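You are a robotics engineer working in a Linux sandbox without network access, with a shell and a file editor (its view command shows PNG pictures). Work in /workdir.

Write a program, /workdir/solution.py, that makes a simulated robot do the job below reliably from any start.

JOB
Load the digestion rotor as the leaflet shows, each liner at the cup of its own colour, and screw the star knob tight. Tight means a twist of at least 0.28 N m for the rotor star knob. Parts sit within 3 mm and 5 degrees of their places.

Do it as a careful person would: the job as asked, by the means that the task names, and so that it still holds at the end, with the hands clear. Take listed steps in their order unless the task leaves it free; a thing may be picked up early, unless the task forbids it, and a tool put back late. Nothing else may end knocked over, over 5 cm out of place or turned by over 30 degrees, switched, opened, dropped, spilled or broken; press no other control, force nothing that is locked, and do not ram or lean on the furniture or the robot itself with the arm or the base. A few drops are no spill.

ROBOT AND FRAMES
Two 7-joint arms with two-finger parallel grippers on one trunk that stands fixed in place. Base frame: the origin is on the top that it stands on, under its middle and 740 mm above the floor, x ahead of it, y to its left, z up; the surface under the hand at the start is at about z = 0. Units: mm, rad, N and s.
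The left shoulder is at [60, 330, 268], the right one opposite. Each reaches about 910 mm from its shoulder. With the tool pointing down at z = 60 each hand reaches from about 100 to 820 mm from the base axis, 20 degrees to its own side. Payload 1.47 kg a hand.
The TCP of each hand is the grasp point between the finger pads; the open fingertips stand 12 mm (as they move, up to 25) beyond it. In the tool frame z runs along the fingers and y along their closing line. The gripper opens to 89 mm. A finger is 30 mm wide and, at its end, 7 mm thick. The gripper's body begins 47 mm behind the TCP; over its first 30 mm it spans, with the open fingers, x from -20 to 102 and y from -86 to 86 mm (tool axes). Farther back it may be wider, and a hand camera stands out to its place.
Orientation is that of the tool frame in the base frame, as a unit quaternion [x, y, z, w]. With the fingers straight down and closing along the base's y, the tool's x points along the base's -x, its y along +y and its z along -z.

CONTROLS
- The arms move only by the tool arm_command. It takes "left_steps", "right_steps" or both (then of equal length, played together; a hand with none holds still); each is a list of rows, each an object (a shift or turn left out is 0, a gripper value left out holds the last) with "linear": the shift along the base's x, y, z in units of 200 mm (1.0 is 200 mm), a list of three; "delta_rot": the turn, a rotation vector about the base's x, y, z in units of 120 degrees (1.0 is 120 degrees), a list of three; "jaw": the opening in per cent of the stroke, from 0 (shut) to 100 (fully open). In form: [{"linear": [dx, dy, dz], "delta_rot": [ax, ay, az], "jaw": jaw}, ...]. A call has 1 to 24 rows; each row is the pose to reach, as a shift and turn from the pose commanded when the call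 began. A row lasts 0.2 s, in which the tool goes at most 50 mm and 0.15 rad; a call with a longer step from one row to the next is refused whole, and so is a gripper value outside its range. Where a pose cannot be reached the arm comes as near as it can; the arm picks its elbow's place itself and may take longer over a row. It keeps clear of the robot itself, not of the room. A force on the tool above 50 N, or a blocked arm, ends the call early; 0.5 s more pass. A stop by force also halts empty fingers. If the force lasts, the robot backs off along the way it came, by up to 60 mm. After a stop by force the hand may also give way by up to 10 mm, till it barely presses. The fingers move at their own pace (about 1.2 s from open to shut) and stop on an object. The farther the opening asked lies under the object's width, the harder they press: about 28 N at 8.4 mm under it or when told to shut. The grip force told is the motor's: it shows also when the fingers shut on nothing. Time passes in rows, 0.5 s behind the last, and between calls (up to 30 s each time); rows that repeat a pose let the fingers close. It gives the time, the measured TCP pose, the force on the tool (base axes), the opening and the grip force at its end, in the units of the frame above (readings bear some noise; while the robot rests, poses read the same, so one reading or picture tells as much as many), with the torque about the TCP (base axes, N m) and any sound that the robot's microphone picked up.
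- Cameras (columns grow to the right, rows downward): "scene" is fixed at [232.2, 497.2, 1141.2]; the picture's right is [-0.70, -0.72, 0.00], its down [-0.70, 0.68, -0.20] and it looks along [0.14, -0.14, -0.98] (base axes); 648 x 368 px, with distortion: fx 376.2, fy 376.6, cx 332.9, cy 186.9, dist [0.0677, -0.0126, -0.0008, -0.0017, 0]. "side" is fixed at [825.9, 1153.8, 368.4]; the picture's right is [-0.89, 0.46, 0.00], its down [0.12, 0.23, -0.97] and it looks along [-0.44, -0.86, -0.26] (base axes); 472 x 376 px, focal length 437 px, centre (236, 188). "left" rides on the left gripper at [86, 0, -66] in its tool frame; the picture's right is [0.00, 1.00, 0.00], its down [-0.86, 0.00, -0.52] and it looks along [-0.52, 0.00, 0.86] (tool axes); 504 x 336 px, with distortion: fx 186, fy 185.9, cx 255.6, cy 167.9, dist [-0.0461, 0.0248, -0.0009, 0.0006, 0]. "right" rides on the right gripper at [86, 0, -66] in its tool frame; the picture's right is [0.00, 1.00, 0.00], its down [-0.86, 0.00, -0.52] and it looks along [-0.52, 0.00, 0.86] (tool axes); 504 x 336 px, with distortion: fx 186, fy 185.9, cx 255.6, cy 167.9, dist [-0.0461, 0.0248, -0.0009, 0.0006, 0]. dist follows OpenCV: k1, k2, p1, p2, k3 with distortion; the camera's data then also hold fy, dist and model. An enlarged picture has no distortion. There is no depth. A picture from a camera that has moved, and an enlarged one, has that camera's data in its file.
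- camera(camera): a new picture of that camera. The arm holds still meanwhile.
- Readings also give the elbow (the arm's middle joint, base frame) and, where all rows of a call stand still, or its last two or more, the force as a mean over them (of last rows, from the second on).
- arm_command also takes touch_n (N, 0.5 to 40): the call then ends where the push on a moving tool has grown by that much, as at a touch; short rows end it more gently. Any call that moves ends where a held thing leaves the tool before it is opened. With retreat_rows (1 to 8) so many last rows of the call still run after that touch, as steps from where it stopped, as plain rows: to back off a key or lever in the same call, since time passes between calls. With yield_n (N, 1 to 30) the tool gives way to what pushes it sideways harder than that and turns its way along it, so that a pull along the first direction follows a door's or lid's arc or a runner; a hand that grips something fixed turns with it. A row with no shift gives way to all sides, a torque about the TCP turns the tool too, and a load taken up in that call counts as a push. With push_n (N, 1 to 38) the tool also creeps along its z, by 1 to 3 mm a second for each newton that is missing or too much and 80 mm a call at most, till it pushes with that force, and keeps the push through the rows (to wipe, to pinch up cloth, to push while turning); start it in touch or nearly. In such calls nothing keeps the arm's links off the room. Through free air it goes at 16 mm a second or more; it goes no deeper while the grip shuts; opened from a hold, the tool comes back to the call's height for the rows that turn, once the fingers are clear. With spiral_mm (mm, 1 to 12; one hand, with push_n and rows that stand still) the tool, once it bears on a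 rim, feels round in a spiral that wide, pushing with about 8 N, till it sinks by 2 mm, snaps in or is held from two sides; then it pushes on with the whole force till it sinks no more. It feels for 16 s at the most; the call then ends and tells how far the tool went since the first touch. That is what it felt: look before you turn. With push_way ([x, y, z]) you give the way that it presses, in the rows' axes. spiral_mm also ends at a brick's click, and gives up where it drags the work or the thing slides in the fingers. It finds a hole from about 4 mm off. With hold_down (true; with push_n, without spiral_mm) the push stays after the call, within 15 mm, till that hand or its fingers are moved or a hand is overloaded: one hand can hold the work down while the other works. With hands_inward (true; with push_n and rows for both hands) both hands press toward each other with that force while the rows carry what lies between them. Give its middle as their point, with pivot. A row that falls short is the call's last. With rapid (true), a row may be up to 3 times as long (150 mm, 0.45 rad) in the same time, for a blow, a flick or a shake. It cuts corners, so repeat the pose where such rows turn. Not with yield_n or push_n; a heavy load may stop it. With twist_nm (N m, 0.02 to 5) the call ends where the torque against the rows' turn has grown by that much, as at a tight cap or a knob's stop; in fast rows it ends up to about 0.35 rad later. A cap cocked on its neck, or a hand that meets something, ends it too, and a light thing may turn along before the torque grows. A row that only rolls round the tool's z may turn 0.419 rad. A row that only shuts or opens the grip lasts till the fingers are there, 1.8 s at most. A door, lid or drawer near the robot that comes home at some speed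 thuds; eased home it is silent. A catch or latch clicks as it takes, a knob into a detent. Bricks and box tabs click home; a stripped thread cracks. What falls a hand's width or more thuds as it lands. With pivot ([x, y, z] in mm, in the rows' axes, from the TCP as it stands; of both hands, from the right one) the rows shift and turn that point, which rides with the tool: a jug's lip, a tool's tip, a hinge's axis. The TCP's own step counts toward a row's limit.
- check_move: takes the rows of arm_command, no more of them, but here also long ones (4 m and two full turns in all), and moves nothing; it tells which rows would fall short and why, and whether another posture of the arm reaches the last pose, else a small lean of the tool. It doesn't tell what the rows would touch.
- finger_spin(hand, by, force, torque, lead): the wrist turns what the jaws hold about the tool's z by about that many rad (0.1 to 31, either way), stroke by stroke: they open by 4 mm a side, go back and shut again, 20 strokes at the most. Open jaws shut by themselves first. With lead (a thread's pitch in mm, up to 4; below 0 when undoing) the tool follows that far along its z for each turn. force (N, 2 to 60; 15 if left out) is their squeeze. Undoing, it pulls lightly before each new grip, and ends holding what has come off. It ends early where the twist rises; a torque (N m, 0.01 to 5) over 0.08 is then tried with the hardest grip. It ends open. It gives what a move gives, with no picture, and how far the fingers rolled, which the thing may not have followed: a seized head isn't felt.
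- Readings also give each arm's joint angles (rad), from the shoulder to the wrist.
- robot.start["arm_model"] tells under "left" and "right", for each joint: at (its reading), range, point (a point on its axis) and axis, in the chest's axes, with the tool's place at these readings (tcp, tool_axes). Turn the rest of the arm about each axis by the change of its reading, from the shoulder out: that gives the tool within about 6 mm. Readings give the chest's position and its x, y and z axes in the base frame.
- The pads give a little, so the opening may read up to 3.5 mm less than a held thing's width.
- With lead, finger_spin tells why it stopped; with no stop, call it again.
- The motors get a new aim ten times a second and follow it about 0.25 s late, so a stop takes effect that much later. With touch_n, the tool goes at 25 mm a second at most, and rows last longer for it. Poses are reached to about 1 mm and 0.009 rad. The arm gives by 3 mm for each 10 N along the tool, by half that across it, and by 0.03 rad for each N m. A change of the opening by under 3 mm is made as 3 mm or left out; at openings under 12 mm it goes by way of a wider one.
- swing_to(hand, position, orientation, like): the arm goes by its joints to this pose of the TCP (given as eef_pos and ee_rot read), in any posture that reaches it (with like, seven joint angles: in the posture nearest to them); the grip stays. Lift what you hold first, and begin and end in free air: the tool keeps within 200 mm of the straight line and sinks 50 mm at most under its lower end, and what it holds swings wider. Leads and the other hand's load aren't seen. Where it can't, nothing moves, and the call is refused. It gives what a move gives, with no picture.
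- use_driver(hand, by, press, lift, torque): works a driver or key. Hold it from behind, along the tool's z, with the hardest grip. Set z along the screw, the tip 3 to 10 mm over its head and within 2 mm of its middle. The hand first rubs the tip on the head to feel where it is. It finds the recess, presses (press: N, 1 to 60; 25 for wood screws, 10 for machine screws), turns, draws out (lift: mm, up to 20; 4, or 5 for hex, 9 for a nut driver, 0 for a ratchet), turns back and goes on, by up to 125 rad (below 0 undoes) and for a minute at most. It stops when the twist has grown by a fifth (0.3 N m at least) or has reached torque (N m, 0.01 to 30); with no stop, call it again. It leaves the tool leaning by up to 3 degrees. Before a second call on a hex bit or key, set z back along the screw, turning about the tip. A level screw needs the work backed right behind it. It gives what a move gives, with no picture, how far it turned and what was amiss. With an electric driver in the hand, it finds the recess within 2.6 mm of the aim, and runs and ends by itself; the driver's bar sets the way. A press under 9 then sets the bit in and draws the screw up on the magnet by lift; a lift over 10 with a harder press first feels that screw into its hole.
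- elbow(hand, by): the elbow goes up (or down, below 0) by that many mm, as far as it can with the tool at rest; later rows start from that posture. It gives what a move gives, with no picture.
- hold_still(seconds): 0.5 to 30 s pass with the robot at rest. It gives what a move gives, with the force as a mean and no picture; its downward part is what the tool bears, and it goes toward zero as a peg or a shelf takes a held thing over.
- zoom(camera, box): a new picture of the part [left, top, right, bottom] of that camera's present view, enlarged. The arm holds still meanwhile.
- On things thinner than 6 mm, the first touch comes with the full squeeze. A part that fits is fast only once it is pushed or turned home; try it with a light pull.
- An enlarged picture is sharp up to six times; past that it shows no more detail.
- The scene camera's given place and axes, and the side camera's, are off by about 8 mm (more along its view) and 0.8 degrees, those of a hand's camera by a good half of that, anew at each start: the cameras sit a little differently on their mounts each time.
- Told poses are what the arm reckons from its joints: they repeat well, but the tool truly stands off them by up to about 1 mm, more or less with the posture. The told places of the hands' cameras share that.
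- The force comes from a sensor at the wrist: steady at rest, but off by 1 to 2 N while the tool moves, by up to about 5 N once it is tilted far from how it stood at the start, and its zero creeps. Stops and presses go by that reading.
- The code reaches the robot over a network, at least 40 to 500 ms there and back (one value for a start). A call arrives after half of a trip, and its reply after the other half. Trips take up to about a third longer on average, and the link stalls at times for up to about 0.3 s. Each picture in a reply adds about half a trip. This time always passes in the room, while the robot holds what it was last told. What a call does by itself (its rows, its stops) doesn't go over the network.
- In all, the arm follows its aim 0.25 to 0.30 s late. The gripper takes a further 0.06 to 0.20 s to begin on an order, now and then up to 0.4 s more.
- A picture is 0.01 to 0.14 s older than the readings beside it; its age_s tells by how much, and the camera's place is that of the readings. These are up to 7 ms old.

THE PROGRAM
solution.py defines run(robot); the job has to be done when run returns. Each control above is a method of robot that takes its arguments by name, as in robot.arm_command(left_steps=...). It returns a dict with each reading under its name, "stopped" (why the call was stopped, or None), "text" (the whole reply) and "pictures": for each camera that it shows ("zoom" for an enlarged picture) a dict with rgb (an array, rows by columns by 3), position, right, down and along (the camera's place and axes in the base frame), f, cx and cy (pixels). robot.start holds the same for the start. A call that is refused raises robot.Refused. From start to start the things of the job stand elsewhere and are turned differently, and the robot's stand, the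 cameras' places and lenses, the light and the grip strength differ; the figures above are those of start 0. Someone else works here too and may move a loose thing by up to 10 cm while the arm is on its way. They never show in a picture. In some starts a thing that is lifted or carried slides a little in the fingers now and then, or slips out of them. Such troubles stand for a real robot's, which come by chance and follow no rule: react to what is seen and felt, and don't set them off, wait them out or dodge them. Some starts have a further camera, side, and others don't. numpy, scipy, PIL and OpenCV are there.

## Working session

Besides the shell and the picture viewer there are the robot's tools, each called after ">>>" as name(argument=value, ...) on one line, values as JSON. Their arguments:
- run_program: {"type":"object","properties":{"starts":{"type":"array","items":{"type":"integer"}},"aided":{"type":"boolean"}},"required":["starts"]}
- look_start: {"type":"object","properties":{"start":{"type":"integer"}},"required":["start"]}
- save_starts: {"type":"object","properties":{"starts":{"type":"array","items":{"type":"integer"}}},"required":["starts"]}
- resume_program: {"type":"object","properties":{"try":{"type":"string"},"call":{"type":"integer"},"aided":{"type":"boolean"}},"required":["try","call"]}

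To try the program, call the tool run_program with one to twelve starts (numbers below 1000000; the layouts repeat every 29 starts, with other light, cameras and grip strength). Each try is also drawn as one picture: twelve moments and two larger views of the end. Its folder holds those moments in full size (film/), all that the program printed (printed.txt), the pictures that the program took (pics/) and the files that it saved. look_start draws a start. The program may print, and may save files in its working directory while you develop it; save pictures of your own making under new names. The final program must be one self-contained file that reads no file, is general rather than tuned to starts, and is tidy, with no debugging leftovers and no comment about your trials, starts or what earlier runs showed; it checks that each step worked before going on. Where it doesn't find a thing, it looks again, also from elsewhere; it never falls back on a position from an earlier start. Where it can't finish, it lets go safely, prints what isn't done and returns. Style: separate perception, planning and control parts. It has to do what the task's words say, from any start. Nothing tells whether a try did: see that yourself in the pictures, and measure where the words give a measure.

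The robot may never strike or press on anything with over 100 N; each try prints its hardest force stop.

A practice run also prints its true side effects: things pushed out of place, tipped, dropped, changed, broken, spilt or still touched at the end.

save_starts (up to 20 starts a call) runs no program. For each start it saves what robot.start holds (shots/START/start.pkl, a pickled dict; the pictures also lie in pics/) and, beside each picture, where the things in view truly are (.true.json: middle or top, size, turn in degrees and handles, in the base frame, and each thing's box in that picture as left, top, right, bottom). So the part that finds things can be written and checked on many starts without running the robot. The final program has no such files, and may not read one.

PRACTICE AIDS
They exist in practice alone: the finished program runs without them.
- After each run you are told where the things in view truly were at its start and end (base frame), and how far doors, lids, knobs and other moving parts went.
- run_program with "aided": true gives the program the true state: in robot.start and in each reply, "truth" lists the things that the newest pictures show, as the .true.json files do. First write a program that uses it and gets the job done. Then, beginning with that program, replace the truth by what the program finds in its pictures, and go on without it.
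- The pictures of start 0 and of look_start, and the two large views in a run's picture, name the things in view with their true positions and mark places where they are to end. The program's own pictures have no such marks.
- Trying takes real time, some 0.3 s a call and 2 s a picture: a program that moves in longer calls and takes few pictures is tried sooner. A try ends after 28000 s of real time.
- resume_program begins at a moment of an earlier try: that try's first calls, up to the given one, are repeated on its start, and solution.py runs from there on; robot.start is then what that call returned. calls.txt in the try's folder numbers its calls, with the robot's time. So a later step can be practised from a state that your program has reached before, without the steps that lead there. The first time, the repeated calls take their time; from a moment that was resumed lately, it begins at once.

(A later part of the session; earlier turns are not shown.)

```bash
cd /workdir; wc -l src/*.py; cat src/c_outline.py
```

```text
   248 src/a_head.py
   211 src/b_perception.py
   494 src/c_outline.py
   427 src/e_planning.py
   273 src/g_control.py
   949 src/i_job.py
  2602 total

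# ---- Outlines, and their fit to a picture ---------------------------------------------

def uprights(feet, bottom, top, count):
    """Points and tangents along upright lines."""
    points = (feet[:, None] + np.linspace(bottom, top, count)[:, None] * UP).reshape(-1, 3)
    return points, np.tile(UP, (len(points), 1))


def flanks(radius, bottom, top, count, eye):
    """Points and tangents along the two silhouette lines of an upright cylinder."""
    aside = np.arccos(min(radius / max(np.hypot(eye[0], eye[1]), 1e-6), 1.0))
    return uprights(radius * toward(heading(eye) + np.array([aside, -aside])), bottom, top, count)


def lobes(radius, depth, z, count):
    """Points and tangents round a five-lobed outline."""
    angles = np.arange(count) * 2 * np.pi / count
    radii = (radius + depth * np.cos(5 * angles))[:, None]
    tangents = radii * toward(angles + np.pi / 2) - 5 * depth * np.sin(5 * angles)[:, None] * toward(angles)
    return radii * toward(angles) + z * UP, tangents / np.linalg.norm(tangents, axis=1, keepdims=True)


RIMS = {SLEEVE: ((20.0, 84, 50), (17.5, 84, 50), (20.0, 0, 36), (17.5, 0, 36)),   # radius, height, points
        LINER: ((16.0, 104, 46), (13.6, 104, 46), (16.0, 100.4, 24), (16.0, 85.4, 30), (15.6, 0, 36)),
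        LID: ((17.6, 13, 50), (18.0, 8.5, 40), (9.0, 13, 32), (7.5, 28, 26), (11.3, 0, 36), (12.6, 8, 20))}
FLANKS = {SLEEVE: ((20.0, 4, 80),),   # radius, bottom, top
          LINER: ((16.0, 6, 99),),
          LID: ((9.0, 14, 25), (12.6, 2.5, 7), (18.0, 9, 12))}


def edges_of(kind, eye):
    """The edges of a thing in its own frame, hidden ones included, for a camera at `eye`."""
    quarters = np.arange(4) * np.pi / 2

    def endwise(z):
        return abs(unit(eye - z * UP)[2])

    if kind in RIMS:
        spacing = (1.5 if kind is LID else 3.0) * (1 + 1.3 * endwise(kind.height / 2) ** 2)
        rims = [arc(radius, z, int(count * min(0.15 + 1.6 * endwise(z), 0.35 + 0.65 * endwise(z))))
                for radius, z, count in RIMS[kind]]
        return rims + [flanks(radius, bottom, top, int((top - bottom) / spacing) + 2, eye)
                       for radius, bottom, top in FLANKS[kind]]
    if kind is CROSS:
        rings = [(angle, CUP_CIRCLE * toward(angle)) for angle in quarters]
        return ([arc(24.0, 30, 48), arc(5.4, 30, 24)] + [arc(9.7, 10, 16, centre) for _, centre in rings]
                + [arc(19.0, 10, 20, centre, angle, 4.6) for angle, centre in rings])
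    if kind is KNOB:
        if unit(eye)[2] > 0.5:
            return [lobes(20.2, 1.7, 21.3, 80), lobes(4.9, 0.4, 21.3, 25)]
        dense, star = 0.4 + 0.6 * endwise(14), lobes(20.2, 1.7, 0, 80)[0]
        aside = wrap(heading(star - eye) - heading(-eye))
        rims = [lobes(20.2, 1.7, z, int(80 * dense)) for z in (8.1, 21.3)]
        rims += [arc(radius, 0, int(3 * radius * dense)) for radius in (6.0, 10.0)]
        sides = [uprights(star[[aside.argmin(), aside.argmax()]], 9, 20, 9), flanks(10.0, 1, 6, 4, eye)]
        return rims + sides * int(endwise(14) < 0.9)
    cups = [(centre, heading(eye - centre)) for centre in CUP_CIRCLE * toward(quarters)]
    return ([arc(PLATE_RADIUS, PLATE_TOP, 60), arc(PLATE_RADIUS, 0, 20, middle=heading(eye), span=2.0),
             arc(SPINDLE_TIP, SPINDLE_TOP, 24)]
            + [arc(CUP_OUTER, PLATE_TOP, 16, centre, facing, 2.6) for centre, facing in cups]
            + [arc(CUP_OUTER, CUP_TOP, 24, centre, facing + np.pi, 3.5) for centre, facing in cups]
            + [arc(CUP_INNER, CUP_TOP, 24, centre, facing, 3.5) for centre, facing in cups])


def hidden(points, eye, things, shrink=0.8):
    """Which points lie behind one of the things, seen from `eye`."""
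    blocked = np.zeros(len(points), bool)
    for thing in things:
        back = thing.pose.inverse()
        start = back.place(points)
        ray = back.place(eye) - start
        rise = np.where(np.abs(ray[:, 2]) < 1e-6, 1e-6, ray[:, 2])
        for x, y, radius, bottom, top in thing.kind.solids:
            ends = (np.array([[bottom + shrink], [top - shrink]]) - start[:, 2]) / rise
            first, last = np.maximum(ends.min(0), 0), np.minimum(ends.max(0), 1)
            offset = start[:, :2] - [x, y]
            nearest = np.clip(-(offset * ray[:, :2]).sum(1) / ((ray[:, :2] ** 2).sum(1) + 1e-9), first, last)
            off_axis = np.linalg.norm(offset + nearest[:, None] * ray[:, :2], axis=1)
            blocked |= (first < last) & (off_axis < radius - shrink)
    return blocked


def outline(picture, thing, others):
    """The edge points and tangents of a thing that the camera can see, in the thing's frame."""
    eye = picture.pose.p
    points, tangents = map(np.vstack, zip(*edges_of(thing.kind, thing.pose.inverse().place(eye))))
    visible = ~hidden(thing.pose.place(points), eye, [thing, *others])
    return points[visible], tangents[visible]


def edge_normals(picture, pose, points, tangents):
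    pixels = picture.project(pose.place(points))
    along = picture.project(pose.place(points + 0.2 * tangents)) - pixels
    along /= np.linalg.norm(along, axis=1, keepdims=True) + 1e-9
    return pixels, np.column_stack([-along[:, 1], along[:, 0]])


def edge_scores(picture, pose, points, tangents, shifts, step):
    """How well the picture's edges follow the given ones, up to 1, for each shift of these."""
    _, normals = edge_normals(picture, pose, points, tangents)
    doubled = np.column_stack([normals[:, 0] ** 2 - normals[:, 1] ** 2, 2 * normals[:, 0] * normals[:, 1]])
    directions = picture.edge_directions(0.5 * step * picture.scale(pose.place(points.mean(0))))
    found = sample(directions, picture.project(pose.place(points)[None] + shifts[:, None]))
    return (found * doubled).sum(2).mean(1)


def outline_scores(picture, thing, others, shifts, step):
    points, tangents = outline(picture, thing, others)
    if len(points) < 20:
        return np.zeros(len(shifts))
    return edge_scores(picture, thing.pose, points, tangents, shifts, step)


def slide_to_fit(picture, thing, others, reach, step, turns=(np.eye(3),), axes=np.eye(3)[:2]):
    """The best place of a thing among shifts along two axes and turns about its middle."""
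    steps = np.arange(-round(reach / step), round(reach / step) + 1) * step
    shifts = np.array(list(itertools.product(steps, steps))) @ axes
    best = replace(thing, score=-1.0)
    for turned in map(thing.turned, turns):
        scores = outline_scores(picture, turned, others, shifts, step)
        if scores.max() > best.score:
            best = replace(turned.shifted(shifts[scores.argmax()]), score=float(scores.max()))
    return best


def settle(picture, thing, others, reach, any_yaw=False):
    """The place of a thing with known height and tilt to about half a mm, from a guess within `reach`."""
    yaws = np.arange(0, thing.kind.period, 0.08) if any_yaw else np.linspace(-0.1, 0.1, 5)
    for step in (3.0, 1.5, 0.5)[int(reach < 10):]:
        turns = [turn(yaw) for yaw in (yaws if thing.kind.period or thing.toppled else [0])]
        thing = slide_to_fit(picture, thing, others, reach, step, turns)
        reach, yaws = step, np.linspace(-0.06, 0.06, 7)
    return thing


def settle_at_any_depth(picture, thing, others, reach, depth):
    """Like settle, for a camera whose distance from the thing is in doubt by `depth`."""
    ray = unit(thing.pose.p - picture.pose.p)
    return best_scoring(settle(picture, thing.shifted(shift * ray), others, reach)
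                        for shift in np.arange(-depth, depth + 1, 3.0))


def nearest_edges(picture, thing, others, width):
    """Outline points, each with the strongest edge within `width` mm of it, its normal, and pixels per mm."""
    points, tangents = outline(picture, thing, others)
    pixels, normals = edge_normals(picture, thing.pose, points, tangents)
    scale = picture.scale(thing.middle)
    half = max(round(width * scale), 2) + 1
    across = np.arange(-half, half + 0.1, 0.5)
    profiles = sample(picture.smooth(0.8), pixels[:, None] + across[None, :, None] * normals[:, None])
    slopes = np.linalg.norm(profiles[:, 2:] - profiles[:, :-2], axis=2)
    peak, rows = slopes[:, 1:-1].argmax(1) + 1, np.arange(len(points))
    before, at, after = slopes[rows, peak - 1], slopes[rows, peak], slopes[rows, peak + 1]
    offsets = across[peak + 1] + 0.25 * (before - after) / np.minimum(before - 2 * at + after, -1e-9)
    good = picture.inside(pixels, half + 1) & (at >= before) & (at >= after) & (at > 0.025)
    return points[good], (pixels + offsets[:, None] * normals)[good], normals[good], scale


def robust_solve(residuals, x, slack, softness, rounds):
    """Gauss-Newton steps on residuals in mm with outliers played down; x is drawn to 0 by its slack."""
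    for _ in range(rounds):
        r = residuals(x)
        if len(r) < 12:
            break
        jacobian = np.column_stack([(residuals(x + delta) - r) / 1e-4 for delta in 1e-4 * np.eye(len(x))])
        weights = 3.0 / (1 + (r / softness) ** 2)
        weighted = jacobian.T * weights
        x = x - np.linalg.solve(weighted @ jacobian + np.diag(slack ** -2), weighted @ r + x / slack ** 2)
    return x


ON_TABLE = np.array([1e-4, 1e-4, 0.3, 20.0, 20.0, 1e-3])   # how far a pose may turn and shift, in its own axes
STANDING = np.array([1e-4, 1e-4, 0.3, 20.0, 20.0, 0.5])
LEANING = np.array([0.02, 0.02, 0.3, 20.0, 20.0, 1.0])
UPRIGHT = np.array([1e-4, 1e-4, 0.3, 20.0, 20.0, 20.0])
SLIDING = np.array([0.01, 0.01, 0.1, 0.2, 20.0, 20.0])
HELD = np.array([0.03, 0.03, 0.3, 20.0, 20.0, 20.0])
FREE = np.array([0.3, 0.3, 0.3, 20.0, 20.0, 20.0])
MOUNT_SLACK = np.array([0.01, 0.01, 0.01, 5.0, 5.0, 10.0])
POSTURE_SLACK = 0.3


def nudged(pose, x):
    return pose @ Pose(x[3:6], spin(x[:3]))


def fit_pose(picture, thing, others, slack, frame=None):
    """The pose of a thing to a fraction of a pixel, from a guess within a mm.

    The slack is given in `frame`, or else in the thing's own.
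    """
    x, frame = np.zeros(6), frame or thing.pose
    within = frame.inverse() @ thing.pose
    slack = slack if thing.kind.period else slack * [1, 1, 1e-3, 1, 1, 1]
    for width in (1.2, 0.8, 0.5, 0.4):
        guess = replace(thing, pose=nudged(frame, x) @ within)
        points, edges, normals, scale = nearest_edges(picture, guess, others, width)

        def residuals(x):
            return ((picture.project((nudged(frame, x) @ within).place(points)) - edges) * normals).sum(1) / scale

        x = robust_solve(residuals, x, slack, max(width / 3, 0.4 / scale), 2)
    thing = replace(thing, pose=nudged(frame, x) @ within)
    return replace(thing, score=float(outline_scores(picture, thing, others, np.zeros((1, 3)), 0.5)[0]))


def fit_mount(sightings, first, riders):
    """Corrects a camera's mount from pictures of one standing thing, each with the thing as it appears in it.

    `riders` are the things on it, in its frame.
    Returns the thing where it truly stands, and the median misfit of its edges in mm.
    """
    pictures = [picture for picture, _ in sightings]
    mount = pictures[0].mount
    matches = [nearest_edges(picture, thing, carried(thing.pose, riders), 0.8) for picture, thing in sightings]
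    slack = np.concatenate([ON_TABLE, MOUNT_SLACK, np.full(3 * len(pictures), POSTURE_SLACK)])
    x = np.zeros(len(slack))

    def poses(x):
        mount[:] = x[6:12]
        return [nudged(first.pose, x).shifted(shift) for shift in x[12:].reshape(-1, 3)]

    def residuals(x):
        return np.concatenate([((picture.project(pose.place(points)) - edges) * normals).sum(1) / scale
                               for picture, pose, (points, edges, normals, scale) in zip(pictures, poses(x), matches)])

    for softness in (20.0, 2.0, 0.5):
        x = robust_solve(residuals, x, slack, softness, 2)
    for width in (0.8, 0.5):
        matches = [nearest_edges(picture, replace(first, pose=pose), carried(pose, riders), width)
                   for picture, pose in zip(pictures, poses(x))]
        x = robust_solve(residuals, x, slack, width / 3, 2)
    misfit = float(np.median(np.abs(residuals(x))))
    return replace(first, pose=nudged(first.pose, x)), misfit


def find_loaded_rotor(picture, rotor, riders, colours):
    """The rotor with these things on it, which may have been shifted and turned since it was last seen."""
    found = settle(picture, rotor, carried(rotor.pose, riders), 15.0)
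    if found.score > 0.45:
        return found
    found = best_scoring([found, settle(picture, rotor, carried(rotor.pose, riders), 120.0, any_yaw=True)])
    votes = np.zeros(4)
    for cup, centre in enumerate(CUP_CIRCLE * toward(np.arange(4) * np.pi / 2)):
        points = found.pose.place(arc((CUP_OUTER + CUP_INNER) / 2, CUP_TOP, 36, centre)[0])
        points = points[~hidden(points, picture.pose.p, carried(found.pose, riders))]
        hue, saturation = hue_and_saturation(sample(picture.rgb, picture.project(np.vstack([points, found.top]))))
        for colour in hue_gaps(hue[saturation > 0.4]).argmin(1):
            votes[(cup - colours.index(list(HUES)[colour])) % 4] += 1
    return replace(found, pose=found.pose @ Pose.standing(0, 0, yaw=votes.argmax() * np.pi / 2))


def find_held(picture, part, tool, others):
    """A held part. It may have slid down between the pads since it was last seen or, more seldom, have turned there."""
    closing = tool.R[:, 1]
    sideways = unit(np.cross(closing, UP))
    pads = Pose(tool.p, np.column_stack([sideways, closing, np.cross(sideways, closing)]))
    expected = max(len(outline(picture, part, others)[0]), 1)

    def slid(part, reach, step):
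        drops, sides = np.arange(-reach, reach + 0.1, step), np.arange(-1.5, 1.6, step)
        shifts = np.array(list(itertools.product([0.0], sides, drops))) @ pads.R.T
        return part.shifted(shifts[outline_scores(picture, part, others, shifts, step).argmax()])

    def merit(found):
        """The score, marked down for a pose that shows fewer edges and so is easier to fit."""
        return 0.35 + (found.score - 0.35) * min(len(outline(picture, found, others)[0]) / expected, 1.0)

    best = fit_pose(picture, slid(part, 2.5, 0.5), others, SLIDING, pads)
    if best.score < 0.8:
        lower = [slid(slid(part.shifted(-drop * pads.R[:, 2]), 6.0, 1.5), 2.0, 0.5) for drop in (8, 20, 32)]
        best = max([best] + [fit_pose(picture, guess, others, SLIDING, pads) for guess in lower], key=merit)
    if best.score < 0.8:
        plane, twists = pads.R.T[[0, 2]], (-0.1, -0.05, 0.0, 0.05, 0.1) if part.kind is CROSS else (0.0,)
        turns = [spin(tilt * closing) @ turn(twist) for tilt in np.linspace(-0.32, 0.32, 13) for twist in twists]
        other = max((slide_to_fit(picture, part.shifted(-10 * UP), others, 18.0, 1.5, [turned], plane)
                     for turned in turns), key=merit)
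        other = max((slide_to_fit(picture, other, others, 2.5, 0.5, [spin(tilt * closing)], plane)
                     for tilt in np.linspace(-0.06, 0.06, 7)), key=merit)
        other = fit_pose(picture, other, others, HELD)
        if merit(other) > merit(best) + 0.07:
            best = other
    return best


def shown_share(picture, thing, others):
    """The share of a thing's outline that is in the picture and behind none of the others."""
    points = outline(picture, thing, others)[0]
    return picture.inside(picture.project(thing.pose.place(points))).sum() / max(len(outline(picture, thing, [])[0]), 1)


def see_through(picture, part, things):
    """How well edges of these things show where the part would hide them, up to 1; if they do, it isn't there."""
    shifts, best = table_grid((0, 0), 1.5, 0.5, 0.0).reshape(-1, 3), 0.0
    for thing in things:
        points, tangents = outline(picture, thing, [other for other in things if other is not thing])
        places = thing.pose.place(points)
        behind = hidden(places, picture.pose.p, [part]) & picture.inside(picture.project(places))
        if behind.sum() >= 16:
            best = max(best, edge_scores(picture, thing.pose, points[behind], tangents[behind], shifts, 0.5).max())
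    return best


# ---- Finding the loose parts ----------------------------------------------------------

DARK_MIDDLES = {  # each part shows a dark disc in a lighter ring: height, disc radius, ring radii, least contrast
    SLEEVE: (84, 15, 17.5, 21, 0.15), LINER: (104, 11, 13.5, 16.5, 0.1), LID: (19, 7, 12.5, 17, 0.2),
    KNOB: (18, 16, 26, 32, 0.25), CROSS: (8, 36, 78, 92, 0.1)}


def band_colour(picture, liner, others):
    """The colour of a liner's band, or None where the picture doesn't show it."""
    eye = picture.pose.p
    near = heading(liner.pose.inverse().place(eye))
    points = liner.pose.place(np.vstack([arc(16.0, z, 7, middle=near, span=1.2)[0] for z in (90, 93, 96)]))
    points = points[~hidden(points, eye, [liner, *others])]
    rgb = picture.colour(points) if len(points) > 10 else None
    if rgb is None:
        return None
    hue, saturation = hue_and_saturation(rgb)
    gaps = hue_gaps(hue)
    return list(HUES)[gaps.argmin()] if saturation > 0.38 and gaps.min() < 25 else None


SURFACES = {  # rings (radius, height) on a part, by their colour
    SLEEVE: {"brown": ((20, 8), (20, 30), (20, 54), (20, 76), (18.7, 0), (18.7, 84))},
    LINER: {"white": ((16, 8), (16, 30), (16, 54), (16, 78), (8, 0)), "band": ((16, 90), (16, 96))},
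    LID: {"white": ((15, 8), (15, 13), (18, 10.5), (12.5, 3), (7, 0)), "black": ((9, 19), (9, 24), (4, 28))},
    KNOB: {"black": ((14, 8), (14, 21), (19, 14)), "brass": ((8, 0), (10, 2.5)),
           "no brass": ((5, 21), (8, 21), (11, 21))},
    CROSS: {"blue": ((15, 30), (15, 0), (24, 20))}}


def surface_shares(picture, thing):
    """For each colour that a part turns to the camera, the share of that surface which shows it."""
    table = np.median(picture.rgb[::8, ::8].mean(2))
    shares = {}
    for name, rings in SURFACES[thing.kind].items():
        points = thing.pose.place(np.vstack([arc(radius, z, 16)[0] for radius, z in rings]))
        facing = distance_to(thing, points + 2.4 * unit(points - picture.pose.p)) < -1.1
        pixels = picture.project(points[facing & ~hidden(points, picture.pose.p, [thing])])
        if picture.inside(pixels).sum() > 3:
            rgb = sample(picture.rgb, pixels[picture.inside(pixels)])
            (hue, saturation), light = hue_and_saturation(rgb), rgb.mean(1) / table
            brass = (25 < hue) & (hue < 60) & (saturation > 0.35)
            right = {"brown": (12 < hue) & (hue < 44) & (saturation > 0.35),
                     "white": (saturation < 0.25) & (light > 0.85),
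                     "band": (hue_gaps(hue) < [14, 9, 25, 20]).any(1) & (saturation > 0.38),
                     "black": light < 0.65,
                     "blue": (170 < hue) & (hue < 250) & (saturation > 0.15) & (light < 0.9),
                     "brass": brass, "no brass": ~brass | (light < 0.5)}
            shares[name] = right[name].mean()
    return shares


def surface_match(picture, thing):
    """The share of a part's surface that has the right colour, for the colour that does worst."""
    return min(surface_shares(picture, thing).values(), default=0.0)


def coloured_like(picture, thing):
    """Whether a thing's surfaces have the colours of its kind."""
    def shade(radius, z):
        rgb = picture.colour(thing.pose.place(arc(radius, z, 24)[0]))
        return (np.nan,) * 3 if rgb is None else (*hue_and_saturation(rgb), rgb.mean() + 5)

    if thing.kind is KNOB and surface_shares(picture, thing).get("no brass", 1.0) < 0.9:
        return False   # its brass hub shows: it lies upside down
    if thing.toppled:
        return surface_match(picture, thing) > 0.5
    if thing.kind is SLEEVE:
        return any(12 < hue < 48 and saturation > 0.3 for hue, saturation, _ in (shade(18.7, 84), shade(15.0, 84)))
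    if thing.kind is LINER:
        _, saturation, light = shade(14.8, 104)
        return saturation < 0.33 and light > 1.1 * shade(10.5, 104)[2] and light > 0.85 * shade(24, 104)[2]
    if thing.kind is LID:
        _, saturation, light = shade(15.0, 13)
        return saturation < 0.33 and light > 1.5 * shade(4.0, 28)[2] and light > 0.8 * shade(26, 0)[2]
    if thing.kind is KNOB:
        _, saturation, light = shade(12.0, 21)
        return saturation < 0.35 and 1.35 * light < shade(33, 10)[2]
    hue, saturation, light = shade(15.0, 30)
    return 170 < hue < 250 and saturation > 0.1 and 1.15 * light < shade(85, 0)[2]


def find_parts(picture, kinds, centre, reach, others, could_stand):
    """Parts of these kinds that stand on the table round `centre`, best first."""
    step, found = 2.5, []
    light = picture.smooth(0.6 * picture.scale(np.array([centre[0], centre[1], 50.0]))).mean(2)
    for kind in kinds:
        height, disc, inner, outer, least = DARK_MIDDLES[kind]
        grid = table_grid(centre, reach + outer, step, height)
        pixels = picture.project(grid)
        contrast = cv2.filter2D(sample(light, np.clip(pixels, 0, picture.size - 1)), -1,
                                ring_kernel(step, (0, disc, -1.0), (inner, outer, 1.0)))
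        peaks = (contrast == cv2.dilate(contrast, np.ones((9, 9)))) & (contrast > least) & picture.inside(pixels, 4)
        spots, strengths = grid[peaks], contrast[peaks]
        plausible = could_stand(spots * [1, 1, 0]) & ~hidden(spots, picture.pose.p, others)
        plausible &= level_distance(spots, centre) <= reach
        for spot in spots[plausible][np.argsort(-strengths[plausible])][:25]:
            part = Thing(kind, Pose.standing(spot[0], spot[1]))
            part = settle(picture, part, others, {CROSS: 21.0, KNOB: 7.5}.get(kind, 4.5), any_yaw=True)
            if part.score > 0.2 and coloured_like(picture, part):
                found.append(part)
    found.sort(key=lambda part: -part.score)
    eye, distinct = picture.pose.p, []
    for part in found:
        if not hidden(part.pose.place([part.kind.height * 0.9 * UP]), eye, distinct, -3.0)[0]:
            distinct.append(replace(part, colour=band_colour(picture, part, others) if part.kind is LINER else None))
    return distinct


# ---- Finding parts that have fallen ---------------------------------------------------

RESTS = {  # how a part may lie on the table: tilt in degrees, height of its middle
    SLEEVE: ((90, 20), (90, 50)), LINER: ((90, 16), (90, 48)), LID: ((0, 26), (53, 17), (124, 14), (180, 14)),
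    KNOB: ((0, 22), (90, 19), (180, 11)), CROSS: ((0, 22), (15, 30))}
PERCHES = tuple(itertools.product(range(0, 181, 30), (40, 90, 140, 185)))   # and on the rotor
TILE = 80.0


def tilted_turns(kind, tilt, step):
    """Orientations with this tilt, between which no point of a part moves by more than a few steps."""
    angle = 2.5 * step / np.hypot(kind.height / 2, kind.radius)
    azimuths = np.linspace(0, 2 * np.pi, int(2 * np.pi * np.sin(tilt) / angle) + 1, endpoint=False)
    twists = np.arange(0, kind.period, angle) if kind is CROSS else [kind.period / 2]
    return [turn(azimuth) @ spin([0.0, tilt, 0.0]) @ turn(twist) for azimuth in azimuths for twist in twists]


def find_fallen(picture, kind, centre, reach, rests, could_lie):
    """Rough poses of a part that lies round `centre` in one of these ways, best first."""
    step = 2.7 if kind.small else 4.0
    shifts = table_grid((0, 0), TILE / 2 - step / 2, step, 0.0).reshape(-1, 3)
    tiles = table_grid(centre, TILE * (reach // TILE), TILE, 0.0).reshape(-1, 3)
    found = []
    for tile, (tilt, height) in itertools.product(tiles[level_distance(tiles, centre) <= reach], rests):
        middle = tile + height * UP
        free = shifts[picture.inside(picture.project(middle + shifts), 6) & could_lie(middle + shifts)]
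        if len(free) == 0 or kind is SLEEVE and tilt > 90 or kind is CROSS and tilt > 60:
            continue
        for R in tilted_turns(kind, np.radians(tilt), step):
            part = Thing(kind, Pose(middle - R @ (kind.height / 2 * UP), R))
            scores = outline_scores(picture, part, [], free, step)
            found.append(replace(part.shifted(free[scores.argmax()]), score=float(scores.max())))
    found.sort(key=lambda part: -part.score)
    found = [replace(part, score=part.score * surface_match(picture, part)) for part in found[:600]]
    hints = []
    for part in sorted(found, key=lambda part: -part.score):
        alike = [hint for hint in hints if np.linalg.norm(hint.middle - part.middle) < 25]
        if part.score > 0.17 and len(alike) < 2 and all(hint.pose.R[:, 2] @ part.pose.R[:, 2] < 0.85 for hint in alike):
            hints.append(part)
    return hints


def credit(part, others):
    """A part's score, less what it loses by reaching into the table or into other things."""
    skin = thing_skin(part)
    depth = max([4.0 - part.lowest] + [-distance_to(other, skin).min() for other in others])
    return part.score - 0.03 * max(depth - 7.0, 0.0)


def rested(part, eye):
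    """The part where it would look much the same from `eye`, but rest on the table."""
    off_square = wrap(part.pose.tilt, np.pi / 2)
    if abs(off_square) < 0.3:
        part = part.turned(spin(-off_square * toward(heading(part.pose.R[:, 2]) + np.pi / 2))).facing(UP)
    ray = part.middle - eye
    return part.shifted(-part.lowest * ray / ray[2])


def settle_fallen(picture, part, others, reach):
    """The pose of a part that may lie any way, on the table or on other things, from a rough guess."""
    eye, across = picture.pose.p, picture.pose.R.T[:2]
    for step in (4.0, 3.0, 2.0, 1.5, 1.0, 0.7)[int(part.kind.small):]:
        angle = 1.5 * step / part.ball[1]
        tilts = -angle, 0, angle
        twists = tilts if part.kind.period else (0,)
        turns = [spin(part.pose.R @ vector) for vector in itertools.product(tilts, tilts, twists)]
        guesses = [part.shifted(depth * unit(part.middle - eye)) for depth in (-5 * step, 0, 5 * step)]
        part = max((slide_to_fit(picture, guess, others, reach, step, turns, across) for guess in guesses),
                   key=lambda found: credit(found, others))
        reach = step
    free = fit_pose(picture, part, others, FREE)
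    lying = settle(picture, rested(free, eye), others, 4.5)
    part = lying if credit(lying, others) > credit(free, others) - 0.07 else free
    return replace(part.facing(UP), score=credit(part, others))


def find_again(picture, part, others, reach):
    """A part that doesn't stand on the table: as it was last seen if that still fits well, or else nearby."""
    same = fit_pose(picture, settle(picture, part, others, 3.0), others, HELD)
    same = replace(same, score=credit(same, others))
    return same if same.score > 0.65 else best_scoring([same, settle_fallen(picture, part, others, reach)])
```

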